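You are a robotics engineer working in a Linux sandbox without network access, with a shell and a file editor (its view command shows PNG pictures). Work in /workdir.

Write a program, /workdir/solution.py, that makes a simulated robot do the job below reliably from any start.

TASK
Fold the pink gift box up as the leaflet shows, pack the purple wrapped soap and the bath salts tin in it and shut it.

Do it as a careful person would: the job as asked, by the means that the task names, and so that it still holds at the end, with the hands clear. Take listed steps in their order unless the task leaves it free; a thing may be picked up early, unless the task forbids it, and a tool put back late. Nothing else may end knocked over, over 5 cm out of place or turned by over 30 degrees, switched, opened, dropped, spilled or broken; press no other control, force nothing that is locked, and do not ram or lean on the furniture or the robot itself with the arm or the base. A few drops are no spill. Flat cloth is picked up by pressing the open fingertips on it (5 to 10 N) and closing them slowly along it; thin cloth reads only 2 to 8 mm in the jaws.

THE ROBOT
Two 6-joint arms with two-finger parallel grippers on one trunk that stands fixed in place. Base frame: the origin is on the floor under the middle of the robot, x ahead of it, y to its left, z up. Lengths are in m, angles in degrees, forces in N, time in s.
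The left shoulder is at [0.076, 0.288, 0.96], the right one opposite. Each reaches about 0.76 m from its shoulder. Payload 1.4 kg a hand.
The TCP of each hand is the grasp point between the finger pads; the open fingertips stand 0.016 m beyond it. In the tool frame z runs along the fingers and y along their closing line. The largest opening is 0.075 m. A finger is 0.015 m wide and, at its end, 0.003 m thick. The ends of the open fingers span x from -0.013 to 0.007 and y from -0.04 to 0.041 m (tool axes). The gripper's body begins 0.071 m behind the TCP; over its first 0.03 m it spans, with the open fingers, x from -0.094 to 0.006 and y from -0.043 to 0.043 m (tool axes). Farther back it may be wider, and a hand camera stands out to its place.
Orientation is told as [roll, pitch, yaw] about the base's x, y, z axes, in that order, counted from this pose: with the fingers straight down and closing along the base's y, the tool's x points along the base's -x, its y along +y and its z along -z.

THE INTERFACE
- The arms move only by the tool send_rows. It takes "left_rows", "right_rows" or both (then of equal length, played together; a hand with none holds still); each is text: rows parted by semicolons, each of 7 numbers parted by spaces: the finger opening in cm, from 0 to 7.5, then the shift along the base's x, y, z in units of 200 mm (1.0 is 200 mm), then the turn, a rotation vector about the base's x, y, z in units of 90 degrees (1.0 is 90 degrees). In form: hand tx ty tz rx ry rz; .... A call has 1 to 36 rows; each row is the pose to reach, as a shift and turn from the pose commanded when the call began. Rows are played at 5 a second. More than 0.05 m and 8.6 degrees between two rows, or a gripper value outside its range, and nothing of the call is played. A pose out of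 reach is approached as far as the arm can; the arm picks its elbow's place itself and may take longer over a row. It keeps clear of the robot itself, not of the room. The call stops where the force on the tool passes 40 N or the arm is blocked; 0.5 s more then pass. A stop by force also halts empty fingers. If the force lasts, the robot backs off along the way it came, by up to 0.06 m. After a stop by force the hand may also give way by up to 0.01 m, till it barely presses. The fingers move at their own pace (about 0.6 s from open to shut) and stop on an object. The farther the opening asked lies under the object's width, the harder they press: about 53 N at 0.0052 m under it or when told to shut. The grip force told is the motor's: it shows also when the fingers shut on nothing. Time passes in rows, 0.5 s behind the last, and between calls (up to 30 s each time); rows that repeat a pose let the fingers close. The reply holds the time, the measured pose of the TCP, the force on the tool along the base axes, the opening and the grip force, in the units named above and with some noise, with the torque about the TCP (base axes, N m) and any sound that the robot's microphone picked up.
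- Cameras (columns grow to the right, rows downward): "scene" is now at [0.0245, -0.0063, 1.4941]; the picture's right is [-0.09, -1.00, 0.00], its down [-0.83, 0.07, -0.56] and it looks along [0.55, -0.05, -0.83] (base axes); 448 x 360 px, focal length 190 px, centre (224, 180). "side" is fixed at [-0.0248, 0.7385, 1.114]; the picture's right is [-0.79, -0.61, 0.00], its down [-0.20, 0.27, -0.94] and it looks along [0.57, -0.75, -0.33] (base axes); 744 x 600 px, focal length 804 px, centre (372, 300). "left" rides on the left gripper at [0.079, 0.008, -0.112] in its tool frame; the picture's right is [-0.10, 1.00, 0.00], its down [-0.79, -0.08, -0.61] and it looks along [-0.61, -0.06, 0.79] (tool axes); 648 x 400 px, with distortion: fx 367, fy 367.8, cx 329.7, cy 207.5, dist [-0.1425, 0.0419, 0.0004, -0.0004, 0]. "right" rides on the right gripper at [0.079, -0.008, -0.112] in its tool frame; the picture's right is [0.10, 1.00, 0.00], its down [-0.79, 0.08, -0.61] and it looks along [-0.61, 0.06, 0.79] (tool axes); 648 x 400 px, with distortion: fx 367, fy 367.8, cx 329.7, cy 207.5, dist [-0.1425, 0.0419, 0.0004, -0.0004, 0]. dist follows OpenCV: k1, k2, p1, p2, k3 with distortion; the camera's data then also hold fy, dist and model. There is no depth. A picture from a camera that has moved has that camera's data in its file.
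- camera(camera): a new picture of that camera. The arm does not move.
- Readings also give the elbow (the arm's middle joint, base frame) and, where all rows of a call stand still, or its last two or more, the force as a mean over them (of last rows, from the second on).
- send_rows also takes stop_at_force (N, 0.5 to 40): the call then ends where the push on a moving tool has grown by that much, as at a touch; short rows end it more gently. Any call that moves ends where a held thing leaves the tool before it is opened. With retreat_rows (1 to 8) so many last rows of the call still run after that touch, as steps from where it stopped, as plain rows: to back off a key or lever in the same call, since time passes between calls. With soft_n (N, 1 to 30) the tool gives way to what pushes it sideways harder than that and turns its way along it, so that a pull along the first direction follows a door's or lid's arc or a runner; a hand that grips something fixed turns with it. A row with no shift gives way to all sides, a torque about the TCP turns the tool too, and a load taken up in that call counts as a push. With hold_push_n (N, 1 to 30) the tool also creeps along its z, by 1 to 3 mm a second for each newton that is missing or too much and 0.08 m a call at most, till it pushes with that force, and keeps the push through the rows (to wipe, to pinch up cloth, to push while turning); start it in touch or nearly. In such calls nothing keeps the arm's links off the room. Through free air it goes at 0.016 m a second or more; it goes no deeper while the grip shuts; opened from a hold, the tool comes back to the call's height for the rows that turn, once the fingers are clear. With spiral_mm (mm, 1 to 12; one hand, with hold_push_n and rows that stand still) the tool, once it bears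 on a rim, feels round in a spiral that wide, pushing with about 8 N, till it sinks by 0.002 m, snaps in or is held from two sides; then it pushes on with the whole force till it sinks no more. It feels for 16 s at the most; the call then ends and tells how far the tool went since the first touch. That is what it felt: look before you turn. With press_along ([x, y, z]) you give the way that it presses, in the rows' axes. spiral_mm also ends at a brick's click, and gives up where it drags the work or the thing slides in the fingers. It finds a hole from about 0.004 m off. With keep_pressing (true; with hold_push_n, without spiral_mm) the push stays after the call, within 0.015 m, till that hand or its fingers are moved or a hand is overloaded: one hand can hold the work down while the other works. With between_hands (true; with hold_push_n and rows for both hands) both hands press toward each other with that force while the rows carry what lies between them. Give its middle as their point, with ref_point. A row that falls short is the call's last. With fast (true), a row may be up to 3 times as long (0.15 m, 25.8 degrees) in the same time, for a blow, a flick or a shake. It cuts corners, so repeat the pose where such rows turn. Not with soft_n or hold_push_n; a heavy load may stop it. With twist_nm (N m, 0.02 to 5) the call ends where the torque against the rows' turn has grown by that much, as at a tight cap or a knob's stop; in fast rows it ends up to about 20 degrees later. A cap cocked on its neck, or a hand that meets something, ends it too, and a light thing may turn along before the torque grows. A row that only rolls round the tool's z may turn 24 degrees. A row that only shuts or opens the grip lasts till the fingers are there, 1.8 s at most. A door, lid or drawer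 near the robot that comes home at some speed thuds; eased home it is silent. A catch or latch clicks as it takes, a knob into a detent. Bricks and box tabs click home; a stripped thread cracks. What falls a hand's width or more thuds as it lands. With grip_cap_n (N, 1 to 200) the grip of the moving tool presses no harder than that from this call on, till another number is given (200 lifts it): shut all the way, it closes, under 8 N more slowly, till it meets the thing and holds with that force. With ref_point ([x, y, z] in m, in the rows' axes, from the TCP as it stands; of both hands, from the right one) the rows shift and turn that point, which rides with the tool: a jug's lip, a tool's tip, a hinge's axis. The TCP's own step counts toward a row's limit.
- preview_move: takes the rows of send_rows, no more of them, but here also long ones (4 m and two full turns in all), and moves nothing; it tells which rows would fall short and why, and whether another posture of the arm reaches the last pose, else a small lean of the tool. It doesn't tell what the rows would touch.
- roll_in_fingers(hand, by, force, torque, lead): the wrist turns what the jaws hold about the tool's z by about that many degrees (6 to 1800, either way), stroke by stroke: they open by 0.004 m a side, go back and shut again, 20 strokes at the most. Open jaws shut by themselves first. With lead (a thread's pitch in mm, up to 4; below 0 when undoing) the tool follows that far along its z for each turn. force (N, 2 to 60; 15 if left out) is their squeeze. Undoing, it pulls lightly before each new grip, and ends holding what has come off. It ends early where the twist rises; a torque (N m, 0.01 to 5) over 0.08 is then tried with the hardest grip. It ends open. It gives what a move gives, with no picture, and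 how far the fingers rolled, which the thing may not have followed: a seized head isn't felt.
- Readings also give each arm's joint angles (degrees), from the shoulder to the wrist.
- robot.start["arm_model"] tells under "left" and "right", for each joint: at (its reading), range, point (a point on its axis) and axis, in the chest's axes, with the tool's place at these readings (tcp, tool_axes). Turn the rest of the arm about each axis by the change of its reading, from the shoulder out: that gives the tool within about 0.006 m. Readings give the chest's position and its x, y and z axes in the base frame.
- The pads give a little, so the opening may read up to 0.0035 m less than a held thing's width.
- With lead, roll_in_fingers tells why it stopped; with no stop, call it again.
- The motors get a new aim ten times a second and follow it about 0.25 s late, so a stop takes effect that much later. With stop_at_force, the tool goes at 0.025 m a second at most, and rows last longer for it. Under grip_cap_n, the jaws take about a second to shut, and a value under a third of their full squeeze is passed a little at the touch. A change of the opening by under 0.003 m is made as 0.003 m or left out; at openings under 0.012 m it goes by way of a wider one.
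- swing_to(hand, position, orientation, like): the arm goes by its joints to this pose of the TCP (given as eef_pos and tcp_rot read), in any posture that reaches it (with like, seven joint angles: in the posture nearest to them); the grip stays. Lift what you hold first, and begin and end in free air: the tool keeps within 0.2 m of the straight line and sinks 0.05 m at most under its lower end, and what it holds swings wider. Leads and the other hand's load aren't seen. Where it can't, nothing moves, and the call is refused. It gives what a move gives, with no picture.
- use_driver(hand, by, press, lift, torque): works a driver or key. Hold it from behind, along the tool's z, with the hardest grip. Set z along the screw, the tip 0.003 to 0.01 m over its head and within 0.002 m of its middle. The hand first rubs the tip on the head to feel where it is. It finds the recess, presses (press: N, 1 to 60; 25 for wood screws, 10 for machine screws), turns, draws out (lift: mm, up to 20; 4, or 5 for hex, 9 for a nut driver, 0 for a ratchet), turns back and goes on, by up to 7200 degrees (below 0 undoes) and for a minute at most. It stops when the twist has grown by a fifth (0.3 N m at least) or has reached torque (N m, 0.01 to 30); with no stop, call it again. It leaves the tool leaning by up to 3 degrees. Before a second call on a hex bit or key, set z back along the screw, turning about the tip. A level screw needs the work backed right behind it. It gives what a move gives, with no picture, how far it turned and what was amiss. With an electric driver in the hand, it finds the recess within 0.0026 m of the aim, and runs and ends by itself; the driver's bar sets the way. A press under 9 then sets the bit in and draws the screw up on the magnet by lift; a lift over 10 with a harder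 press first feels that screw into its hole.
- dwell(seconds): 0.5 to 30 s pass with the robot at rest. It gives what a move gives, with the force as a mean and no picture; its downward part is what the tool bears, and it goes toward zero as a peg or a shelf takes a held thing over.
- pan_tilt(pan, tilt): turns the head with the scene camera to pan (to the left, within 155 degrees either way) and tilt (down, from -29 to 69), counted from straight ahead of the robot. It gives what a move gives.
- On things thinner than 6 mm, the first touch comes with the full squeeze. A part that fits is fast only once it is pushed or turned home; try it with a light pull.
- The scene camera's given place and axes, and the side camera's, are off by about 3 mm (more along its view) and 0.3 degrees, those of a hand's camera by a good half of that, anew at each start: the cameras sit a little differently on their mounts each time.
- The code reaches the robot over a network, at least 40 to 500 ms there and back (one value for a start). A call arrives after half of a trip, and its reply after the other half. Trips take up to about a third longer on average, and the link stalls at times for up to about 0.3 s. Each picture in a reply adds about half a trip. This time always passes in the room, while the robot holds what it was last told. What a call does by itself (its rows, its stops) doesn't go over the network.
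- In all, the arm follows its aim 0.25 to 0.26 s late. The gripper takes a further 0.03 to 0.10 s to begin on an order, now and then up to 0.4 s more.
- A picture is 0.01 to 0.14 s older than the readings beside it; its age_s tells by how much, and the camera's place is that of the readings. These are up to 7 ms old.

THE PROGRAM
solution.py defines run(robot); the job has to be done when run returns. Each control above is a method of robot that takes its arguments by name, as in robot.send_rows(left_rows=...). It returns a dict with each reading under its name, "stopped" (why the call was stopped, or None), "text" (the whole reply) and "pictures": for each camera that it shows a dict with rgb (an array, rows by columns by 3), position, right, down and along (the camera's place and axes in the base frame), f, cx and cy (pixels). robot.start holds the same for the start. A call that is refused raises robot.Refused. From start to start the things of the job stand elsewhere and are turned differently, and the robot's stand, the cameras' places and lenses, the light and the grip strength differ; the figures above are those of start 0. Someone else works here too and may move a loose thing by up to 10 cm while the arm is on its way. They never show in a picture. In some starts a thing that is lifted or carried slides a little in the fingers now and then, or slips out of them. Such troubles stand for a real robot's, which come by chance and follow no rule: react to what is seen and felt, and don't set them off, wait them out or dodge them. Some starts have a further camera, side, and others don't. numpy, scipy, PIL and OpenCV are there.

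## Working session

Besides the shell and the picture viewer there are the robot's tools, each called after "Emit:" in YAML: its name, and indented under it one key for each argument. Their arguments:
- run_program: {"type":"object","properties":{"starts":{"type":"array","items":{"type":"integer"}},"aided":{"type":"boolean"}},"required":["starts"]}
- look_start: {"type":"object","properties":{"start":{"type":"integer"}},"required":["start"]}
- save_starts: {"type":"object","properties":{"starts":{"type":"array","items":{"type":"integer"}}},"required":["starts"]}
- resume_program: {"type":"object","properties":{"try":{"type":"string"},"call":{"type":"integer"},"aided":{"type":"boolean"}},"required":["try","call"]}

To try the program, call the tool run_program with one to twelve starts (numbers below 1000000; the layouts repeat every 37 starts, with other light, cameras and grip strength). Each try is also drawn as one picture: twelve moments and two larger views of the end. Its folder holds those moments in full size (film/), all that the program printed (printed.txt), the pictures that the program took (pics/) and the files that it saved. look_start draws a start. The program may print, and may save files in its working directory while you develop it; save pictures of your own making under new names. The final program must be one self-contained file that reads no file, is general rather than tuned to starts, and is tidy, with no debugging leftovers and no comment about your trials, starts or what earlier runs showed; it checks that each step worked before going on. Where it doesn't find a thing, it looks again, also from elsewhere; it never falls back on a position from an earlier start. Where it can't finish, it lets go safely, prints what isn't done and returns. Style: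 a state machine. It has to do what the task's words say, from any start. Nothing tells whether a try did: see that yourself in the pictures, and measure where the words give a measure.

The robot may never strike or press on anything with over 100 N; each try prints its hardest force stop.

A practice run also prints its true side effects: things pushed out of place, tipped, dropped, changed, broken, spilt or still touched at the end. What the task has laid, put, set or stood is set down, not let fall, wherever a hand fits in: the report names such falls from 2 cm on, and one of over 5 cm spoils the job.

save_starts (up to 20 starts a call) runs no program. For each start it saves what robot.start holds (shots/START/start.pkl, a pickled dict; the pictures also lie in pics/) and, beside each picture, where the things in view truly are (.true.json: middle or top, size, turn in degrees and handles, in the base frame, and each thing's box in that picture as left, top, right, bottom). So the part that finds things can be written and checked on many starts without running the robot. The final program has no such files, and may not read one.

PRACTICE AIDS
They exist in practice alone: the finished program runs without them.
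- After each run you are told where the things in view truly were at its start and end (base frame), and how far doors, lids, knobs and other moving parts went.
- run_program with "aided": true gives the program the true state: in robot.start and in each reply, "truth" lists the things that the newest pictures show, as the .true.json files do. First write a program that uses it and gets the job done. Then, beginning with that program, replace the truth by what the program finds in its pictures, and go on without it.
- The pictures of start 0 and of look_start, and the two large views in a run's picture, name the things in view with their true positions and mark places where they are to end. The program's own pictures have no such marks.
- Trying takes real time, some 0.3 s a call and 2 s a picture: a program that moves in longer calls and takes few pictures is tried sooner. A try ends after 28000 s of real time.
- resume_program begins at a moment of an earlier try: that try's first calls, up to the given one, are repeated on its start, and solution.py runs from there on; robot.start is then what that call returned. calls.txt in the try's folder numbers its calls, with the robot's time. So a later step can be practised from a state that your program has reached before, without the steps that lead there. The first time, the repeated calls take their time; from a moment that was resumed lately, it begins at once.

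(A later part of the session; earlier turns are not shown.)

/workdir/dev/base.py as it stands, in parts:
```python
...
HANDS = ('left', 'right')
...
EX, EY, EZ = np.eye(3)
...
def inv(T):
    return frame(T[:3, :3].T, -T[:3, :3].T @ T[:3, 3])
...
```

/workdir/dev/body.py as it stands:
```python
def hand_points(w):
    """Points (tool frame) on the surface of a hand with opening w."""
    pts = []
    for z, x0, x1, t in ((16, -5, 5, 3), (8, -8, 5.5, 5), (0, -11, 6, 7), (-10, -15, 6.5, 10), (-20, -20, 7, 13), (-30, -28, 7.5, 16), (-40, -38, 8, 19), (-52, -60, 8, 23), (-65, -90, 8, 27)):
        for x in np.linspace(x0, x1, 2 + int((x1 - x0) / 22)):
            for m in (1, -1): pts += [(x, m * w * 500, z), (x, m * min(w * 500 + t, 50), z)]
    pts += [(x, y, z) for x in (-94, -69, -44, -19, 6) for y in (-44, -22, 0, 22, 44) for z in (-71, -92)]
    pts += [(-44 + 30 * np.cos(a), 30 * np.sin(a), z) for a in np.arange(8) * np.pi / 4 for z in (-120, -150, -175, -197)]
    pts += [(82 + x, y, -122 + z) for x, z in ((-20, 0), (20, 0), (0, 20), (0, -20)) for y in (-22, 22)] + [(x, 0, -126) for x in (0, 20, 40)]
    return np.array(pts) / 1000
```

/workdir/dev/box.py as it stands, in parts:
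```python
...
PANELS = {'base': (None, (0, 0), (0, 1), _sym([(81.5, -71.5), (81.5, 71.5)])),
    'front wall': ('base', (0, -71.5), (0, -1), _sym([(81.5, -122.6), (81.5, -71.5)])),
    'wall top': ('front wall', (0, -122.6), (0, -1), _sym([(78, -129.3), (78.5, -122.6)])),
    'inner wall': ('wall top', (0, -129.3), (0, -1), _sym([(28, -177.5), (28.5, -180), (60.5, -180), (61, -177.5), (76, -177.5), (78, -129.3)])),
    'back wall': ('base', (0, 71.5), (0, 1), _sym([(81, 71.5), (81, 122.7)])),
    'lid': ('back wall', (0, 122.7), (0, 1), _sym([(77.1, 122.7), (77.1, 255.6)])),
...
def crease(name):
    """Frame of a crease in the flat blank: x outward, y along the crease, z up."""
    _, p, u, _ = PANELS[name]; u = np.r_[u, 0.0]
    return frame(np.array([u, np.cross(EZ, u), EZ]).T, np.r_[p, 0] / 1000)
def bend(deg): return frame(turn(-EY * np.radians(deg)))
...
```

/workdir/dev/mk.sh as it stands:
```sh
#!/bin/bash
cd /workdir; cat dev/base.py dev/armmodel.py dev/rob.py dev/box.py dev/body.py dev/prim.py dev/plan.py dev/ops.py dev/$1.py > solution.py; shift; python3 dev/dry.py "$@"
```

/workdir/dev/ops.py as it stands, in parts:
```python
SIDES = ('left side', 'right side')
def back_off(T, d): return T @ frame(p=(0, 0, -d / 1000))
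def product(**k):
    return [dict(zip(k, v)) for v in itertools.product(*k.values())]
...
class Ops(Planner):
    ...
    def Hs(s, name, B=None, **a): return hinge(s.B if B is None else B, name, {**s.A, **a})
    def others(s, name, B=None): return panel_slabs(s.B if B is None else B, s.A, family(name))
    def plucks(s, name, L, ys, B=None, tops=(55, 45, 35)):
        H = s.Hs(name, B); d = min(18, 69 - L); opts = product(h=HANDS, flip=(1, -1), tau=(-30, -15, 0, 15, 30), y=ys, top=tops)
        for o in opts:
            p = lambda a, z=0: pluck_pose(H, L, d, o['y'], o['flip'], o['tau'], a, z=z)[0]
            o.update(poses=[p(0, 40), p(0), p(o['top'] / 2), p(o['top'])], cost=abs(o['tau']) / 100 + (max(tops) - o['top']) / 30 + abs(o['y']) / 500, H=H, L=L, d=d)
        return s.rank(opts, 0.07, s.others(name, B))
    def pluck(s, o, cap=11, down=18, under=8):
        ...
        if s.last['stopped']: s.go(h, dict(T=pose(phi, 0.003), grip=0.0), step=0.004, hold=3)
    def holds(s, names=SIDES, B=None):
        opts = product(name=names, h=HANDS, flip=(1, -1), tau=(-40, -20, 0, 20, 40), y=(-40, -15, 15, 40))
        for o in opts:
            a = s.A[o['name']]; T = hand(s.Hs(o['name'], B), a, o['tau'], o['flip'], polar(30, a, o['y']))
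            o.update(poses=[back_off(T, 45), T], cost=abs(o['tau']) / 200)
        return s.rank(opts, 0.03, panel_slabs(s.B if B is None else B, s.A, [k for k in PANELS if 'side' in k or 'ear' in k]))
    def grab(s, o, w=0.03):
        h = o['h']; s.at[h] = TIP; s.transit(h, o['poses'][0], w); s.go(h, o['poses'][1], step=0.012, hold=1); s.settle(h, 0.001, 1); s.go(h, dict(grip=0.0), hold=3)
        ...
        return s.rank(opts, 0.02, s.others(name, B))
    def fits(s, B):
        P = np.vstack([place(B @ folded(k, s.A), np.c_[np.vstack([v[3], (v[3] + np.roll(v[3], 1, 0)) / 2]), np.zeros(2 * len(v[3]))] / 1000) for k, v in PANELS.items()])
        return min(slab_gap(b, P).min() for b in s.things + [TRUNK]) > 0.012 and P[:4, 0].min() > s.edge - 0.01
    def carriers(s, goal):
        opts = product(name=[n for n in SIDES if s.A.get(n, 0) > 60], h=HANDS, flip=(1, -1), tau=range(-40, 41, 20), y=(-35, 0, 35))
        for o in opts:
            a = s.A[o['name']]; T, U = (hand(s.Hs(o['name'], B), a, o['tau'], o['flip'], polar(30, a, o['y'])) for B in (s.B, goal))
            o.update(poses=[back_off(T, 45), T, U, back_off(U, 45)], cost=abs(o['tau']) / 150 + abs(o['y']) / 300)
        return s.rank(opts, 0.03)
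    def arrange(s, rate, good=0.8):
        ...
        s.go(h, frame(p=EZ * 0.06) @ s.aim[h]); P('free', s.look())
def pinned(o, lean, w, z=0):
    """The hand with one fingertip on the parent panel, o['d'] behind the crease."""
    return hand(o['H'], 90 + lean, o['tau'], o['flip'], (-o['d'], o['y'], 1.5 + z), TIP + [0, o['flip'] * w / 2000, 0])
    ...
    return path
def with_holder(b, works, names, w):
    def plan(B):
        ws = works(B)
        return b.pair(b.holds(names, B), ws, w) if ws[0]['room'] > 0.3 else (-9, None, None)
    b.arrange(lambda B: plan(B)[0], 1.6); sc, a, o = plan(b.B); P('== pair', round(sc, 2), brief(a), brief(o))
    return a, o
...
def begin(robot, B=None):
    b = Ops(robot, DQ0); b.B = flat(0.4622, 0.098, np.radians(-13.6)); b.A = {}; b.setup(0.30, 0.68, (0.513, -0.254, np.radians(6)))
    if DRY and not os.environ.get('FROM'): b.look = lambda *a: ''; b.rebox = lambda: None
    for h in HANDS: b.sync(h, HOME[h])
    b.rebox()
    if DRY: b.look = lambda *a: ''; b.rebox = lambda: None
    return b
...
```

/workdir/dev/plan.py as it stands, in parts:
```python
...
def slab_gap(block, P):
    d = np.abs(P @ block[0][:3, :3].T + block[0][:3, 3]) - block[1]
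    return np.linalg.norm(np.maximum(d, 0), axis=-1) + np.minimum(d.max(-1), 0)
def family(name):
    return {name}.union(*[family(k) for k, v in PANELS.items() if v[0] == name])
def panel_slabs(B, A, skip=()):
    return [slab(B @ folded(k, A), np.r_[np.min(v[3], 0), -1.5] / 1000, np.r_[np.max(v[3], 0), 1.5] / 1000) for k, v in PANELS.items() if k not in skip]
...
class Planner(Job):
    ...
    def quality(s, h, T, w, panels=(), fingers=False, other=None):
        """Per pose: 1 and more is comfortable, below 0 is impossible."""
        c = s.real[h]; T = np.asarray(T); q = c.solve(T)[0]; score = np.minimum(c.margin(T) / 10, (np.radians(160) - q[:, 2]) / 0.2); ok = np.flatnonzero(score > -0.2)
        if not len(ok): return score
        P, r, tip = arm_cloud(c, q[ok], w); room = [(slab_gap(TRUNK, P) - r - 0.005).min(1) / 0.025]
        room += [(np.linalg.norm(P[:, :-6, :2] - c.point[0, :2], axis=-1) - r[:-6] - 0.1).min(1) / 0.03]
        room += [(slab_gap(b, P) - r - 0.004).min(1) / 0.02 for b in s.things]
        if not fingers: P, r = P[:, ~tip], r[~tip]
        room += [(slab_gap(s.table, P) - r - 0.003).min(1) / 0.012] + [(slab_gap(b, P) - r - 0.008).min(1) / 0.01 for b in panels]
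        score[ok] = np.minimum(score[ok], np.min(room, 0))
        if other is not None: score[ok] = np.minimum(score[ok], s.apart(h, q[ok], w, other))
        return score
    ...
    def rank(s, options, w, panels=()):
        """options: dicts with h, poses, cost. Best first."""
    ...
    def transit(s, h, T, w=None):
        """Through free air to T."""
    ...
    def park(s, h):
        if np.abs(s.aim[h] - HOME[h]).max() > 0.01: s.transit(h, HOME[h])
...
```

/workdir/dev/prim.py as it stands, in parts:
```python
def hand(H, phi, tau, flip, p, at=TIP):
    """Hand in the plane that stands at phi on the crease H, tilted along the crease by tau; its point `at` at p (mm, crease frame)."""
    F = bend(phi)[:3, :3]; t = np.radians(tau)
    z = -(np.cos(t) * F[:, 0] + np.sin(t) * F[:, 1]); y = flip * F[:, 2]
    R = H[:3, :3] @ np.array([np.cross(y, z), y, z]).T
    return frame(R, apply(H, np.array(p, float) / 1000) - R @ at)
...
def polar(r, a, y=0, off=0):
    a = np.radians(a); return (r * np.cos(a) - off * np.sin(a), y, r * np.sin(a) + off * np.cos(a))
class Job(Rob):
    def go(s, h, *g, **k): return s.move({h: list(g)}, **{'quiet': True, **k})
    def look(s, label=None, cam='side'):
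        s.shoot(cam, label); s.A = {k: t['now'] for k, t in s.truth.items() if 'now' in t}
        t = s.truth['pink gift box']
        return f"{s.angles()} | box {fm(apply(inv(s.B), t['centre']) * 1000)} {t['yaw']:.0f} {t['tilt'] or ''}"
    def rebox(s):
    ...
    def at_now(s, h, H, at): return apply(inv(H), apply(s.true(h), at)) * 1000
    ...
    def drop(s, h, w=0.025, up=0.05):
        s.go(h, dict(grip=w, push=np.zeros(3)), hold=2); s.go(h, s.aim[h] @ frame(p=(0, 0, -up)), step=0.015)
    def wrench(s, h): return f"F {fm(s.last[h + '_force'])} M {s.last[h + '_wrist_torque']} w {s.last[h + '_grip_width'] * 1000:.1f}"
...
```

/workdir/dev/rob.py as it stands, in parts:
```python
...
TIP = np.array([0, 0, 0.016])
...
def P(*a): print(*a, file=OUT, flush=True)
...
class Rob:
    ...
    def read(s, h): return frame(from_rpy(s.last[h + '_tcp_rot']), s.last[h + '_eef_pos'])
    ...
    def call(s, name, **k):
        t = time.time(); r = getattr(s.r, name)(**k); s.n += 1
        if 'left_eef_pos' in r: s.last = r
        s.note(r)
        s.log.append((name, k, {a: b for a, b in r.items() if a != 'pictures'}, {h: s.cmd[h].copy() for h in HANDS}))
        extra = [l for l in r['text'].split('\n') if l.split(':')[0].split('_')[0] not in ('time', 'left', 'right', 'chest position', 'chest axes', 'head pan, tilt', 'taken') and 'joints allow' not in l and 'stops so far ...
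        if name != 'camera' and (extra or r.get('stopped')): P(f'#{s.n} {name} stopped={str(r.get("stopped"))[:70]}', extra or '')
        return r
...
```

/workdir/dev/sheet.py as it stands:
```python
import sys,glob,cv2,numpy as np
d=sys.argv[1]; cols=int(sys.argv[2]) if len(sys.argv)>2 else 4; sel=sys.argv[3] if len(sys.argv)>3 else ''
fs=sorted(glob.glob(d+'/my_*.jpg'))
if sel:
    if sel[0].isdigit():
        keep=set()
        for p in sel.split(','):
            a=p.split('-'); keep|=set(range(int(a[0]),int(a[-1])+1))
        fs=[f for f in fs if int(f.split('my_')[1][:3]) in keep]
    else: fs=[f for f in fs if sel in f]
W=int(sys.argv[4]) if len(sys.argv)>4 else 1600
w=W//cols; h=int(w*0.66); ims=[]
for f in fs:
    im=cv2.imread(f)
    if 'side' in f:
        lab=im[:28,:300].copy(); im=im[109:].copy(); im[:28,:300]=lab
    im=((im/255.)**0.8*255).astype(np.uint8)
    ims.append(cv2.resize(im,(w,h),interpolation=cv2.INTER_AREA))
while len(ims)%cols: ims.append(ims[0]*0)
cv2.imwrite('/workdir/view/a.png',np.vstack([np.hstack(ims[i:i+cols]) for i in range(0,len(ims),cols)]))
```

Emit:
resume_program:
  try: "034_start0"
  call: 84
  aided: true

```text
start 0: the program ran to its end; ended at 527 s after 170 calls; force stops 0; side effects: none; picture: runs/035_start0/film.png
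truly, at the start (base frame, m): pink gift box middle [0.462, 0.098, 0.721], turned -14.0 degrees; purple wrapped soap middle [0.556, -0.25, 0.734], turned -80.0 degrees; pink gift box inside top [0.463, 0.1, 0.723], turned -14.0 degrees; bath salts tin middle [0.47, -0.258, 0.734], turned -84.0 degrees; pink gift box left side middle [0.358, 0.124, 0.721], turned to -0.0 degrees (shut 90.0, open 0.0); pink gift box left front ear middle [0.335, 0.029, 0.721], turned to -0.0 degrees (shut 90.0, open 0.0); pink gift box front wall middle [0.439, 0.004, 0.721], turned to -0.0 degrees (shut 90.0, open 0.0); pink gift box left back ear middle [0.381, 0.218, 0.721], turned to 0.0 degrees (shut 90.0, open 0.0); pink gift box wall top middle [0.432, -0.024, 0.721], turned to -0.0 degrees (shut 90.0, open 0.0); pink gift box inner wall middle [0.426, -0.052, 0.721], turned to -0.0 degrees (shut 90.0, open 0.0); pink gift box back wall middle [0.485, 0.193, 0.721], turned to -0.0 degrees (shut 90.0, open 0.0); pink gift box right side middle [0.566, 0.073, 0.721], turned to -0.0 degrees (shut 90.0, open 0.0); pink gift box right front ear middle [0.543, -0.021, 0.721], turned to -0.0 degrees (shut 90.0, open 0.0); pink gift box left lid wing middle [0.414, 0.308, 0.721], turned to 0.0 degrees (shut 90.0, open 0.0); pink gift box lid middle [0.507, 0.282, 0.721], turned to 0.0 degrees (shut 90.0, open 0.0); pink gift box right back ear middle [0.589, 0.167, 0.721], turned to 0.0 degrees (shut 90.0, open 0.0)
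truly, at the end (base frame, m): pink gift box middle [0.415, 0.003, 0.722], turned -40.0 degrees; purple wrapped soap middle [0.556, -0.25, 0.734], turned -80.0 degrees; pink gift box inside top [0.416, 0.004, 0.723], turned -40.0 degrees; bath salts tin middle [0.47, -0.258, 0.734], turned -84.0 degrees; pink gift box right front ear middle [0.418, -0.095, 0.756], turned to 79.7 degrees (shut 90.0, open 0.0); pink gift box left side middle [0.347, 0.06, 0.746], turned to 74.3 degrees (shut 90.0, open 0.0); pink gift box left back ear middle [0.414, 0.098, 0.754], turned to 80.2 degrees (shut 90.0, open 0.0); pink gift box right side middle [0.485, -0.055, 0.745], turned to 67.1 degrees (shut 90.0, open 0.0); pink gift box front wall middle [0.352, -0.072, 0.722], turned to 0.3 degrees (shut 90.0, open 0.0); pink gift box left front ear middle [0.32, -0.016, 0.754], turned to 76.2 degrees (shut 90.0, open 0.0); pink gift box wall top middle [0.334, -0.094, 0.722], turned to 0.0 degrees (shut 90.0, open 0.0); pink gift box inner wall middle [0.316, -0.116, 0.722], turned to 0.0 degrees (shut 90.0, open 0.0); pink gift box back wall middle [0.477, 0.078, 0.722], turned to -0.1 degrees (shut 90.0, open 0.0); pink gift box right back ear middle [0.512, 0.017, 0.756], turned to 79.7 degrees (shut 90.0, open 0.0); pink gift box left lid wing middle [0.464, 0.212, 0.722], turned to 0.0 degrees (shut 90.0, open 0.0); black soap tray middle [0.513, -0.254, 0.724], turned -84.0 degrees
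truly, parts that move: pink gift box left side turns from 90 (shut) to 0 (open) degrees: -0 at the start, -0 to 136.6 on the way, 74.3 at the end; pink gift box left front ear turns from 90 (shut) to 0 (open) degrees: -0 at the start, -3.8 to 144.5 on the way, 76.2 at the end; pink gift box front wall turns from 90 (shut) to 0 (open) degrees: -0 at the start, -0 to 0.9 on the way, 0.3 at the end; pink gift box left back ear turns from 90 (shut) to 0 (open) degrees: 0 at the start, -3.8 to 144.2 on the way, 80.2 at the end; pink gift box wall top turns from 90 (shut) to 0 (open) degrees: -0 at the start, -0 to -0 on the way, 0 at the end; pink gift box inner wall turns from 90 (shut) to 0 (open) degrees: -0 at the start, -0 to -0 on the way, 0 at the end; pink gift box back wall turns from 90 (shut) to 0 (open) degrees: -0 at the start, -0.8 to 0.1 on the way, -0.1 at the end; pink gift box right side turns from 90 (shut) to 0 (open) degrees: -0 at the start, -0 to 121.5 on the way, 67.1 at the end
```

```bash
cd /workdir; cut -c1-200 runs/035_start0/out.txt | grep -v '^box' | head -70
```

```text
#1 |l -228,277,211 e 5,2,-1 F 2,0,0 w74 | ls=78 | -8,-10,0 18 
#2 |r -36,-541,210 e 0,1,-3 F 2,0,-2 w30 | ls=78 | -8,-10,0 18 
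== stroke {'h': 'left', 'flip': -1, 'tau': 0, 'y': 40, 'lean': 35, 'a0': 1.0, 'top': 24.0, 'room': 1.57, 'score': -3.52}
down [-16.4  39.1  -2. ] [56.9 39.1 -4.7]
squeeze [-15.5  38.8  -1. ] [53.  38.7 -2.9] 13.8
lift [24.  15.1 66.2] [-16.9  40.   -0.8] [40.  40.2 13.6] 0.0587 0.0 ls=78 rs=6 | box 1,0,-1 18 
free ls=78 rs=6 | box 1,0,0 18 
== stroke {'h': 'left', 'flip': -1, 'tau': 0, 'y': 40, 'lean': 42, 'a0': 5.5, 'top': 62.5, 'room': 1.54, 'score': -2.03}
down [-14.1  37.2  -2. ] [59.4 37.2 -4.6]
squeeze [-13.9  36.   -0.7] [53.3 35.8 -2.9] 11.2
lift [62.5 41.6 59.7] [-13.1  37.3  -0.6] [25.5 37.9 32.4] 0.0508 2.5 ls=77 rs=50 | box -4,-1,-1 18 
free ls=77 rs=22 | box -4,-1,0 18 
== stroke {'h': 'left', 'flip': -1, 'tau': 0, 'y': 40, 'lean': 42, 'a0': 22.2, 'top': 84.2, 'room': 1.93, 'score': -1.15}
down [-20.1  36.   -1.8] [53.5 36.1 -4.3]
squeeze [-19.   35.5  -0.9] [48.3 35.5 -3.2] 8.9
lift [84.2 41.4 52.7] [-13.2  36.3  -0.2] [19.3 37.  27.9] 0.0429 6.3 ls=77 rs=68 | box -7,-1,-1 18 
free ls=77 rs=34 | box -9,0,0 18 
== stroke {'h': 'left', 'flip': -1, 'tau': 0, 'y': 40, 'lean': 35, 'a0': 33.5, 'top': 94.5, 'room': 2.28, 'score': -0.67}
down [-24.5  38.4  -2. ] [49.4 38.5 -4.7]
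squeeze [-21.9  36.2  -1. ] [38.8 36.2 -3.6] 5.7
lift [94.5 34.5 46.5] [-24.2  37.6  -0.5] [ 8.4 37.9 20.8] 0.0389 0.0 ls=77 rs=98 | box 2,-1,-1 18 
free ls=77 rs=49 | box 2,-1,0 19 
== stroke {'h': 'left', 'flip': -1, 'tau': 0, 'y': 40, 'lean': 35, 'a0': 49.1, 'top': 137.0, 'room': 2.25, 'score': 1.03}
down [-32.   36.9  -1.6] [41.9 36.7 -4.2]
squeeze [-31.4  35.3  -0.8] [35.3 35.  -2.9] 0.1
lift [137.   35.   24.1] [-32.6  36.4  -0.8] [-11.7  36.7  13.6] 0.0254 0.1 ls=77 rs=121 | box 1,0,-1 19 
free ls=77 rs=72 | box 1,-1,0 19 
== pair 1.93 {'name': 'right side', 'h': 'left', 'flip': -1, 'tau': 40, 'y': 40, 'room': 2.13, 'score': 0.91} {'h': 'right', 'flip': 1, 'tau': 90, 'top': 145, 'room': 1.38, 'score': 1.02}
held ls=77 rs=71 | box -2,-1,-1 19 
top lfe=144 ls=77 rs=70 | box -2,-2,-1 19  F 0,1,1 M [-0.03, -0.01, -0.1] w 2.0
== pair 1.55 {'name': 'left side', 'h': 'right', 'flip': 1, 'tau': 20, 'y': 40, 'room': 1.29, 'score': 0.96} {'h': 'left', 'flip': -1, 'tau': 75, 'top': 145, 'room': 0.65, 'score': 0.58}
held lfe=77 ls=78 rs=69 | box 11,-1,3 18 2
top lfe=77 ls=78 rbe=143 rs=68 | box 9,2,4 20 3 F -6,1,0 M [0.06, 0.04, -0.19] w 2.0
== arrange 1.87 [0.41 0.1 ] -11.0 {'name': 'left side', 'h': 'left', 'flip': 1, 'tau': -20, 'y': -35, 'room': 0.98, 'score': 0.78}
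== pair 1.87 {'name': 'right side', 'h': 'right', 'flip': 1, 'tau': -40, 'y': -40, 'room': 2.2, 'score': 0.91} {'h': 'left', 'flip': -1, 'tau': 75, 'top': 145, 'room': 1.28, 'score': 0.96}
held lfe=76 ls=74 rbe=80 rs=68 | box 0,0,0 -11 
top lbe=144 lfe=76 ls=74 rbe=80 rs=68 | box 0,1,0 -11  F 1,-1,-2 M [-0.04, -0.03, 0.09] w 2.0
== arrange 1.83 [0.41 0.  ] -41.0 {'name': 'left side', 'h': 'left', 'flip': 1, 'tau': 0, 'y': -35, 'room': 1.12, 'score': 0.94}
== pair 1.87 {'name': 'left side', 'h': 'left', 'flip': -1, 'tau': 0, 'y': -40, 'room': 2.77, 'score': 1.14} {'h': 'right', 'flip': 1, 'tau': 90, 'top': 145, 'room': 0.74, 'score': 0.73}
held lbe=80 lfe=76 ls=75 rbe=80 rs=67 | box -1,0,0 -40 
top lbe=80 lfe=76 ls=74 rbe=80 rfe=144 rs=67 | box 1,0,0 -40  F 6,2,-1 M [-0.22, 0.15, 0.17] w 2.0
```

```bash
cd /workdir; python3 - <<'E'
s=open('dev/ops.py').read()
s=s.replace("    def fits(s, B):",'''    def fronts(s, B=None):
        H = s.Hs('front wall', B); opts = product(h=HANDS, flip=(1, -1), tau=(-30, -15, 0, 15, 30), y=(-30, 0, 30))
        for o in opts:
            o.update(H=H); o.update(poses=[front_pose(o, *k[:4]) for k in FRONT[::3] + FRONT[-1:]], cost=abs(o['tau']) / 100 + abs(o['y']) / 300)
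        return s.rank(opts, 0.04, panel_slabs(s.B if B is None else B, s.A, family('front wall')))
    def fits(s, B):''')
s=s.replace("def pinned(",'''def front_pose(o, x, z, phi, w):
    """The inner fingertip at (x, z) of the front crease."""
    return hand(o['H'], phi, o['tau'], o['flip'], (x, o['y'], z), TIP + [0, o['flip'] * (w / 2000 + 0.0015), 0])
def _front():
    way = lambda a: np.exp(1j * np.radians(a)); keys = [(135, 40, 55, 0, 0), (115, 14, 55, 0, 0), (88, 8, 55, 0, 0)]
    for a in (15, 30, 45, 60, 75, 90):
        p = (90 - 3j) * way(a); keys.append((p.real, p.imag, 55 + 35 * max(0, a - 30) / 60, 0, 2.2j * way(a)))
    for g, w in ((15, 20), (30, 40), (45, 55), (60, 55), (75, 55), (90, 55), (105, 50), (120, 43), (135, 35), (150, 25), (165, 16), (180, 7)):
        p = 51.1j + 6.7 * way(90 + g / 2) + (36 - 3j) * way(90 + g); F = 5j * way(90 + g)
        keys.append((p.real, p.imag, 90, w, F if g < 100 else 1j * F.imag))
    return keys
FRONT = _front()
def pinned(''')
open('dev/ops.py','w').write(s)
E
cat > dev/e24.py <<'E'
def work(robot):
    b = begin(robot); real = dict(b.A); b.A['right side'] = 89
    a, o = with_holder(b, b.fronts, ['right side'], 0.055); h, g = o['h'], a['h']; P('==', np.round(np.array(FRONT)[:, :4].real).astype(int).tolist())
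    b.A = real; S = b.Hs('right side'); a0 = real['right side']; T = a['poses'][1]; M = S @ bend(a0 - 89) @ inv(S); a['poses'] = [M @ t for t in a['poses']]
    b.park(h); b.grab(a); b.go(g, dict(T=T, push=-2 * EZ), step=0.005); P('held', b.look('held'))
    b.transit(h, front_pose(o, 150, 60, 55, 0), 0.0)
    K = b.Hs('back wall'); b.go(g, K @ bend(-10) @ inv(K) @ T, astep=3, hold=1); P('tilted', b.look('tilted'))
    H = o['H']; b.at[h] = TIP
    row = lambda x, z, phi, w, F: dict(T=front_pose(o, x, z, phi, w), grip=w / 1000, push=H[:3, :3] @ [np.real(F), 0, np.imag(F)])
    tip = lambda: b.at_now(h, H, TIP + [0, o['flip'] * (b.last[h + '_grip_width'] / 2 + 0.0015), 0]).round(1)
    b.go(h, *[row(*k) for k in FRONT[:3]], step=0.012); P('under', tip(), b.look('under'))
    b.go(g, T, dict(push=-10 * EZ), astep=3); P('flat', b.look())
    for i, j in ((3, 6), (6, 9), (9, 12), (12, 15), (15, 17), (17, 19), (19, 21)):
        b.go(h, *[row(*k) for k in FRONT[i:j]], step=0.008, hold=1); P(j, np.round(FRONT[j - 1][:2]), tip(), b.look(f'k{j}'), b.wrench(h))
    b.go(h, dict(grip=0.0), hold=4); P('shut', tip(), b.look('shut'), b.wrench(h)); b.call('dwell', seconds=5)
    b.drop(h, 0.03); P('free', b.look('free')); b.drop(g); b.rebox(); b.look('end')
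E
FROM=035_start0:170 dev/mk.sh e24 2>&1 | tail -12 | cut -c1-260; tail -4 runs/035_start0/calls.txt
```

```text
== arrange 1.97 [0.41 0.05] -10.0 {'name': 'right side', 'h': 'right', 'flip': 1, 'tau': -20, 'y': 0, 'room': 2.47, 'score': 0.99}
== pair 1.97 {'name': 'right side', 'h': 'left', 'flip': 1, 'tau': 40, 'y': 40, 'room': 2.4, 'score': 0.92} {'h': 'right', 'flip': 1, 'tau': 0, 'y': 0, 'room': 1.08, 'score': 1.05}
== [[135, 40, 55, 0], [115, 14, 55, 0], [88, 8, 55, 0], [88, 20, 55, 0], [79, 42, 55, 0], [66, 62, 64, 0], [48, 76, 72, 0], [26, 86, 81, 0], [3, 90, 90, 0], [-7, 93, 90, 20], [-17, 90, 90, 40], [-26, 
UNREACHABLE left 0.014 [-4. 65. 41. 89. 62. 49.]
UNREACHABLE left 0.165 [ 7. 93. 12. 97. 49. 85.]
UNREACHABLE left 0.09 [ 9. 95. 12. 93. 48. 87.]
UNREACHABLE left 0.09 [ 9. 95. 12. 93. 48. 87.]
rows 234
251 525.1 s send_rows
252 526.6 s send_rows
253 526.7 s camera
254 526.9 s camera
```

```bash
cd /workdir; python3 - <<'E'
s=open('dev/ops.py').read()
a=s.index("    def holds("); b=s.index("    def grab(")
s=s[:a]+'''    def holds(s, names=SIDES, B=None, upright=False, tilt=None):
        opts = product(name=names, h=HANDS, flip=(1, -1), tau=(-40, -20, 0, 20, 40), y=(-40, -15, 15, 40))
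        for o in opts:
            a = s.A[o['name']]; phi = 89 if upright else a; T, U = (hand(s.Hs(o['name'], B), phi, o['tau'], o['flip'], polar(30, at, o['y'])) for at in (a, phi))
            K = s.Hs(tilt[0], B) if tilt else np.eye(4)
            o.update(poses=[back_off(T, 45), T, K @ bend(-tilt[1] if tilt else 0) @ inv(K) @ U, U], cost=abs(o['tau']) / 200)
        return s.rank(opts, 0.03, panel_slabs(s.B if B is None else B, s.A, [k for k in PANELS if 'side' in k or 'ear' in k]))
'''+s[b:]
s=s.replace("def with_holder(b, works, names, w):","def with_holder(b, works, names, w, **k):").replace("b.holds(names, B), ws","b.holds(names, B, **k), ws")
open('dev/ops.py','w').write(s)
s=open('dev/e24.py').read()
a=s.index("    b = begin"); b=s.index("    b.park(h)")
s=s[:a]+'''    b = begin(robot)
    a, o = with_holder(b, b.fronts, ['right side'], 0.055, upright=True, tilt=('back wall', 10)); h, g = o['h'], a['h']; T = a['poses'][-1]
'''+s[b:]
open('dev/e24.py','w').write(s)
E
FROM=035_start0:170 dev/mk.sh e24 2>&1 | tail -12 | cut -c1-260
```

```text
== arrange 1.63 [0.41 0.05] -10.0 {'name': 'left side', 'h': 'left', 'flip': -1, 'tau': -20, 'y': 0, 'room': 1.07, 'score': 0.92}
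== pair 1.63 {'name': 'right side', 'h': 'left', 'flip': 1, 'tau': 40, 'y': 40, 'room': 0.82, 'score': 0.66} {'h': 'right', 'flip': 1, 'tau': 0, 'y': 0, 'room': 0.93, 'score': 0.97}
rows 199
```

Emit:
resume_program:
  try: "035_start0"
  call: 252
  aided: true

```text
start 0: the program ran to its end; ended at 602 s after 51 calls; force stops 0; side effects: none; picture: runs/036_start0/film.png
truly, at the start (base frame, m): pink gift box middle [0.462, 0.098, 0.721], turned -14.0 degrees; purple wrapped soap middle [0.556, -0.25, 0.734], turned -80.0 degrees; pink gift box inside top [0.463, 0.1, 0.723], turned -14.0 degrees; bath salts tin middle [0.47, -0.258, 0.734], turned -84.0 degrees; pink gift box left side middle [0.358, 0.124, 0.721], turned to -0.0 degrees (shut 90.0, open 0.0); pink gift box left front ear middle [0.335, 0.029, 0.721], turned to -0.0 degrees (shut 90.0, open 0.0); pink gift box front wall middle [0.439, 0.004, 0.721], turned to -0.0 degrees (shut 90.0, open 0.0); pink gift box left back ear middle [0.381, 0.218, 0.721], turned to 0.0 degrees (shut 90.0, open 0.0); pink gift box wall top middle [0.432, -0.024, 0.721], turned to -0.0 degrees (shut 90.0, open 0.0); pink gift box inner wall middle [0.426, -0.052, 0.721], turned to -0.0 degrees (shut 90.0, open 0.0); pink gift box back wall middle [0.485, 0.193, 0.721], turned to -0.0 degrees (shut 90.0, open 0.0); pink gift box right side middle [0.566, 0.073, 0.721], turned to -0.0 degrees (shut 90.0, open 0.0); pink gift box right front ear middle [0.543, -0.021, 0.721], turned to -0.0 degrees (shut 90.0, open 0.0); pink gift box left lid wing middle [0.414, 0.308, 0.721], turned to 0.0 degrees (shut 90.0, open 0.0); pink gift box lid middle [0.507, 0.282, 0.721], turned to 0.0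 degrees (shut 90.0, open 0.0); pink gift box right back ear middle [0.589, 0.167, 0.721], turned to 0.0 degrees (shut 90.0, open 0.0)
truly, at the end (base frame, m): pink gift box middle [0.355, 0.038, 0.722], turned 7.0 degrees; purple wrapped soap middle [0.556, -0.25, 0.734], turned -80.0 degrees; pink gift box inside top [0.355, 0.039, 0.723], turned 7.0 degrees; bath salts tin middle [0.47, -0.258, 0.734], turned -84.0 degrees; pink gift box right front ear middle [0.45, -0.029, 0.759], turned to 69.0 degrees (shut 90.0, open 0.0); pink gift box right back ear middle [0.43, 0.119, 0.76], turned to 84.8 degrees (shut 90.0, open 0.0); pink gift box front wall middle [0.368, -0.059, 0.722], turned to 0.1 degrees (shut 90.0, open 0.0); pink gift box right side middle [0.457, 0.051, 0.737], turned to 37.3 degrees (shut 90.0, open 0.0); pink gift box wall top middle [0.372, -0.087, 0.722], turned to -0.2 degrees (shut 90.0, open 0.0); pink gift box left front ear middle [0.305, -0.045, 0.754], turned to 76.2 degrees (shut 90.0, open 0.0); pink gift box inner wall middle [0.375, -0.116, 0.722], turned to -0.0 degrees (shut 90.0, open 0.0); pink gift box left side middle [0.268, 0.027, 0.746], turned to 74.6 degrees (shut 90.0, open 0.0); pink gift box right lid wing middle [0.426, 0.241, 0.722], turned to 0.9 degrees (shut 90.0, open 0.0); pink gift box left back ear middle [0.286, 0.102, 0.754], turned to 80.2 degrees (shut 90.0, open 0.0); pink gift box back wall middle [0.343, 0.134, 0.722], turned to 0.0 degrees (shut 90.0, open 0.0); pink gift box lid middle [0.331, 0.226, 0.721], turned to -0.0 degrees (shut 90.0, open 0.0)
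truly, parts that move: pink gift box left side turns from 90 (shut) to 0 (open) degrees: -0 at the start, -0 to 82 on the way, 74.6 at the end; pink gift box left front ear turns from 90 (shut) to 0 (open) degrees: -0 at the start, -0 to 144.5 on the way, 76.2 at the end; pink gift box front wall turns from 90 (shut) to 0 (open) degrees: -0 at the start, -0.1 to 0.9 on the way, 0.1 at the end; pink gift box left back ear turns from 90 (shut) to 0 (open) degrees: 0 at the start, -0.1 to 144.2 on the way, 80.2 at the end; pink gift box wall top turns from 90 (shut) to 0 (open) degrees: -0 at the start, -0.3 to -0 on the way, -0.2 at the end; pink gift box inner wall turns from 90 (shut) to 0 (open) degrees: -0 at the start, -0.1 to -0 on the way, -0 at the end; pink gift box back wall turns from 90 (shut) to 0 (open) degrees: -0 at the start, -0.8 to 1 on the way, 0 at the end; pink gift box right side turns from 90 (shut) to 0 (open) degrees: -0 at the start, -0 to 121.5 on the way, 37.3 at the end
```

```bash
cd /workdir; cut -c1-220 runs/036_start0/out.txt | head -70; python3 dev/sheet.py runs/036_start0 4
```

```text
#1 |l -234,272,206 e -1,-3,-6 F -1,-2,-2 w25 | lbe=80 lfe=76 ls=74 rbe=80 rfe=80 rs=67 | -24,-103,0 -40 
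#2 |r -31,-540,210 e 5,2,-3 F 4,0,-1 w20 | lbe=80 lfe=76 ls=74 rbe=80 rfe=80 rs=67 | -24,-103,0 -40 
box [  0.4147   0.003  -39.8014] lbe=80 lfe=76 ls=74 rbe=80 rfe=80 rs=67
== arrange 1.63 [0.41 0.05] -10.0 {'name': 'left side', 'h': 'left', 'flip': -1, 'tau': -20, 'y': 0, 'room': 1.07, 'score': 0.92}
box [ 0.41    0.049  -9.8032] lbe=80 lfe=76 ls=75 rbe=80 rfe=80 rs=67
== pair 1.62 {'name': 'right side', 'h': 'left', 'flip': 1, 'tau': 40, 'y': 40, 'room': 0.81, 'score': 0.65} {'h': 'right', 'flip': 1, 'tau': 0, 'y': 0, 'room': 0.93, 'score': 0.97}
held lbe=80 lfe=76 ls=75 rbe=125 rfe=80 rs=59 | box 0,0,-1 -10 
tilted lbe=80 lfe=76 ls=75 rbe=120 rfe=80 rs=64 | box -1,0,-1 -10 
under [88.   0.2  6.9] lbe=80 lfe=76 ls=75 rbe=120 rfe=80 rs=64 | box -1,0,0 -10 
flat lbe=80 lfe=76 ls=75 rbe=107 rfe=80 rs=10 | box -35,-15,4 3 3
6 [66. 62.] [55.1  3.  70.2] lbe=80 lfe=76 ls=75 rbe=85 rfe=80 rs=32 | box -40,-18,0 5  F 0,0,-1 M [0.05, -0.03, 0.03] w 0.0
9 [ 3. 90.] [-12.    2.6  92.7] lbe=80 lfe=76 ls=75 rbe=85 rfe=80 rs=32 | box -40,-18,0 5  F -3,-3,0 M [0.06, 0.0, 0.01] w 0.0
12 [-26.  85.] [-47.7   3.3  81. ] lbe=80 lfe=76 ls=75 rbe=85 rfe=80 rs=32 | box -40,-18,0 5  F 1,1,1 M [0.02, 0.03, 0.02] w 55.4
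15 [-41.  59.] [-38.    0.5  43. ] lbe=80 lfe=76 ls=75 rbe=85 rfe=80 rs=32 | box -40,-18,0 5  F -4,-4,0 M [0.02, -0.04, 0.0] w 55.4
17 [-38.  39.] [-33.7  -0.1  26.8] lbe=80 lfe=76 ls=75 rbe=85 rfe=80 rs=32 | box -40,-18,0 5  F 0,0,1 M [-0.02, 0.05, 0.01] w 43.6
19 [-27.  23.] [-21.3  -0.7  17.5] lbe=80 lfe=76 ls=75 rbe=85 rfe=79 rs=37 | box -38,-18,0 6  F -1,0,2 M [-0.03, -0.03, -0.06] w 25.4
21 [-10.  15.] [-5.9 -0.6 11. ] lbe=80 lfe=76 ls=75 rbe=85 rfe=72 rs=37 | box -38,-18,0 6  F 2,3,-1 M [-0.04, -0.01, -0.05] w 6.9
shut [-1.9  0.2 11.5] lbe=80 lfe=76 ls=75 rbe=85 rfe=72 rs=37 | box -38,-18,0 6  F 0,1,-1 M [0.01, 0.0, -0.03] w 0.0
free lbe=80 lfe=76 ls=75 rbe=85 rfe=69 rs=37 | box -38,-18,0 6 
box [0.3555 0.0377 7.4194] lbe=80 lfe=76 ls=75 rbe=85 rfe=69 rs=37
```

```bash
cd /workdir; python3 - <<'E'
s=open('dev/plan.py').read()
s=s.replace('''        if not fingers: P, r = P[:, ~tip], r[~tip]
        room += [(slab_gap(s.table, P) - r - 0.003).min(1) / 0.012] + [(slab_gap(b, P) - r - 0.008).min(1) / 0.01 for b in panels]
''','''        room += [(slab_gap(s.table, P) - r - 0.003 + tip * (not fingers)).min(1) / 0.012] + [((slab_gap(b, P) - r - np.where(tip, 0.003, 0.008)) / np.where(tip, 0.005, 0.01)).min(1) for b in panels]
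''')
open('dev/plan.py','w').write(s)
s=open('dev/ops.py').read()
s=s.replace("panel_slabs(s.B if B is None else B, s.A, [k for k in PANELS if 'side' in k or 'ear' in k]))","s.others(SIDES, B))").replace("y=(-40, -15, 15, 40)","y=(-30, -10, 10, 30)")
s=s.replace("    def others(s, name, B=None): return panel_slabs(s.B if B is None else B, s.A, family(name))","    def others(s, skip, B=None): return panel_slabs(s.B if B is None else B, s.A, skip)")
s=s.replace("return s.rank(opts, 0.07, s.others(name, B))","return s.rank(opts, 0.07, s.others(family(name) | {PANELS[name][0]}, B))").replace("s.others(name, B))","s.others(family(name) | {PANELS[name][0]}, B))")
s=s.replace("return s.rank(opts, 0.04, panel_slabs(s.B if B is None else B, s.A, family('front wall')))","return s.rank(opts, 0.04, s.others(family('front wall') | {'base', 'left front ear', 'right front ear'}, B))")
s=s.replace('''cost=abs(o['tau']) / 150 + abs(o['y']) / 300)
        return s.rank(opts, 0.03)''','''cost=abs(o['tau']) / 150 + abs(o['y']) / 300)
        return s.rank(opts, 0.03)''').replace("tau=range(-40, 41, 20), y=(-35, 0, 35))","tau=range(-40, 41, 20), y=(0,))")
open('dev/ops.py','w').write(s)
E
FROM=035_start0:170 dev/mk.sh e24 2>&1 | tail -12 | cut -c1-260; python3 dev/sheet.py runs/036_start0 2 1,3 2>&1 | tail -1; cat dev/sheet.py | head -12
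```

```text
== arrange 1.7 [0.455 0.1  ] 5.0 {'name': 'left side', 'h': 'left', 'flip': 1, 'tau': -20, 'y': 0, 'room': 1.64, 'score': 0.95}
== pair 1.7 {'name': 'right side', 'h': 'left', 'flip': 1, 'tau': 0, 'y': 30, 'room': 1.07, 'score': 1.05} {'h': 'right', 'flip': 1, 'tau': -30, 'y': -30, 'room': 0.99, 'score': 0.64}
rows 213
import sys,glob,cv2,numpy as np
d=sys.argv[1]; cols=int(sys.argv[2]) if len(sys.argv)>2 else 4; sel=sys.argv[3] if len(sys.argv)>3 else ''
fs=sorted(glob.glob(d+'/my_*.jpg'))
if sel:
    if sel[0].isdigit():
        keep=set()
        for p in sel.split(','):
            a=p.split('-'); keep|=set(range(int(a[0]),int(a[-1])+1))
        fs=[f for f in fs if int(f.split('my_')[1][:3]) in keep]
    else: fs=[f for f in fs if sel in f]
W=int(sys.argv[4]) if len(sys.argv)>4 else 1600
w=W//cols; h=int(w*0.66); ims=[]
```

```bash
cd /workdir; ls; ls dev; wc -l dev/*.py | tail -50; cat dev/mk.sh
```

```text
dev
pics
runs
shots
solution.py
start0
view
armmodel.py
base.py
body.py
box.py
cal.pkl
dry.py
e1.py
e10.py
e11.py
e12.py
e13.py
e14.py
e15.py
e16.py
e17.py
e18.py
e19.py
e2.py
e20.py
e21.py
e22.py
e23.py
e24.py
e3.py
e4.py
e5.py
e6.py
e7.py
e8.py
e9.py
flatfit.py
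lib0.py
mk.sh
ops.py
plan.py
prim.py
rect.py
rob.py
sheet.py
t1.py
t10.py
t2.py
t3.py
t4.py
t5.py
t6.py
t7.py
t8.py
t9.py
trace.py
     1 dev/armmodel.py
   118 dev/base.py
    10 dev/body.py
    26 dev/box.py
    47 dev/dry.py
    27 dev/e1.py
    41 dev/e10.py
    42 dev/e11.py
    11 dev/e12.py
    21 dev/e13.py
    12 dev/e14.py
    22 dev/e15.py
    29 dev/e16.py
    27 dev/e17.py
    23 dev/e18.py
    29 dev/e19.py
    22 dev/e2.py
    16 dev/e20.py
     7 dev/e21.py
    14 dev/e22.py
    10 dev/e23.py
    15 dev/e24.py
    32 dev/e3.py
    27 dev/e4.py
    32 dev/e5.py
    37 dev/e6.py
    29 dev/e7.py
    39 dev/e8.py
    39 dev/e9.py
    64 dev/flatfit.py
    54 dev/lib0.py
   174 dev/ops.py
    97 dev/plan.py
   105 dev/prim.py
    36 dev/rect.py
   103 dev/rob.py
    20 dev/sheet.py
    25 dev/t1.py
    20 dev/t10.py
    19 dev/t2.py
    35 dev/t3.py
    13 dev/t4.py
    24 dev/t5.py
    11 dev/t6.py
    27 dev/t7.py
    46 dev/t8.py
    21 dev/t9.py
     8 dev/trace.py
  1707 total
#!/bin/bash
cd /workdir; cat dev/base.py dev/armmodel.py dev/rob.py dev/box.py dev/body.py dev/prim.py dev/plan.py dev/ops.py dev/$1.py > solution.py; shift; python3 dev/dry.py "$@"
```

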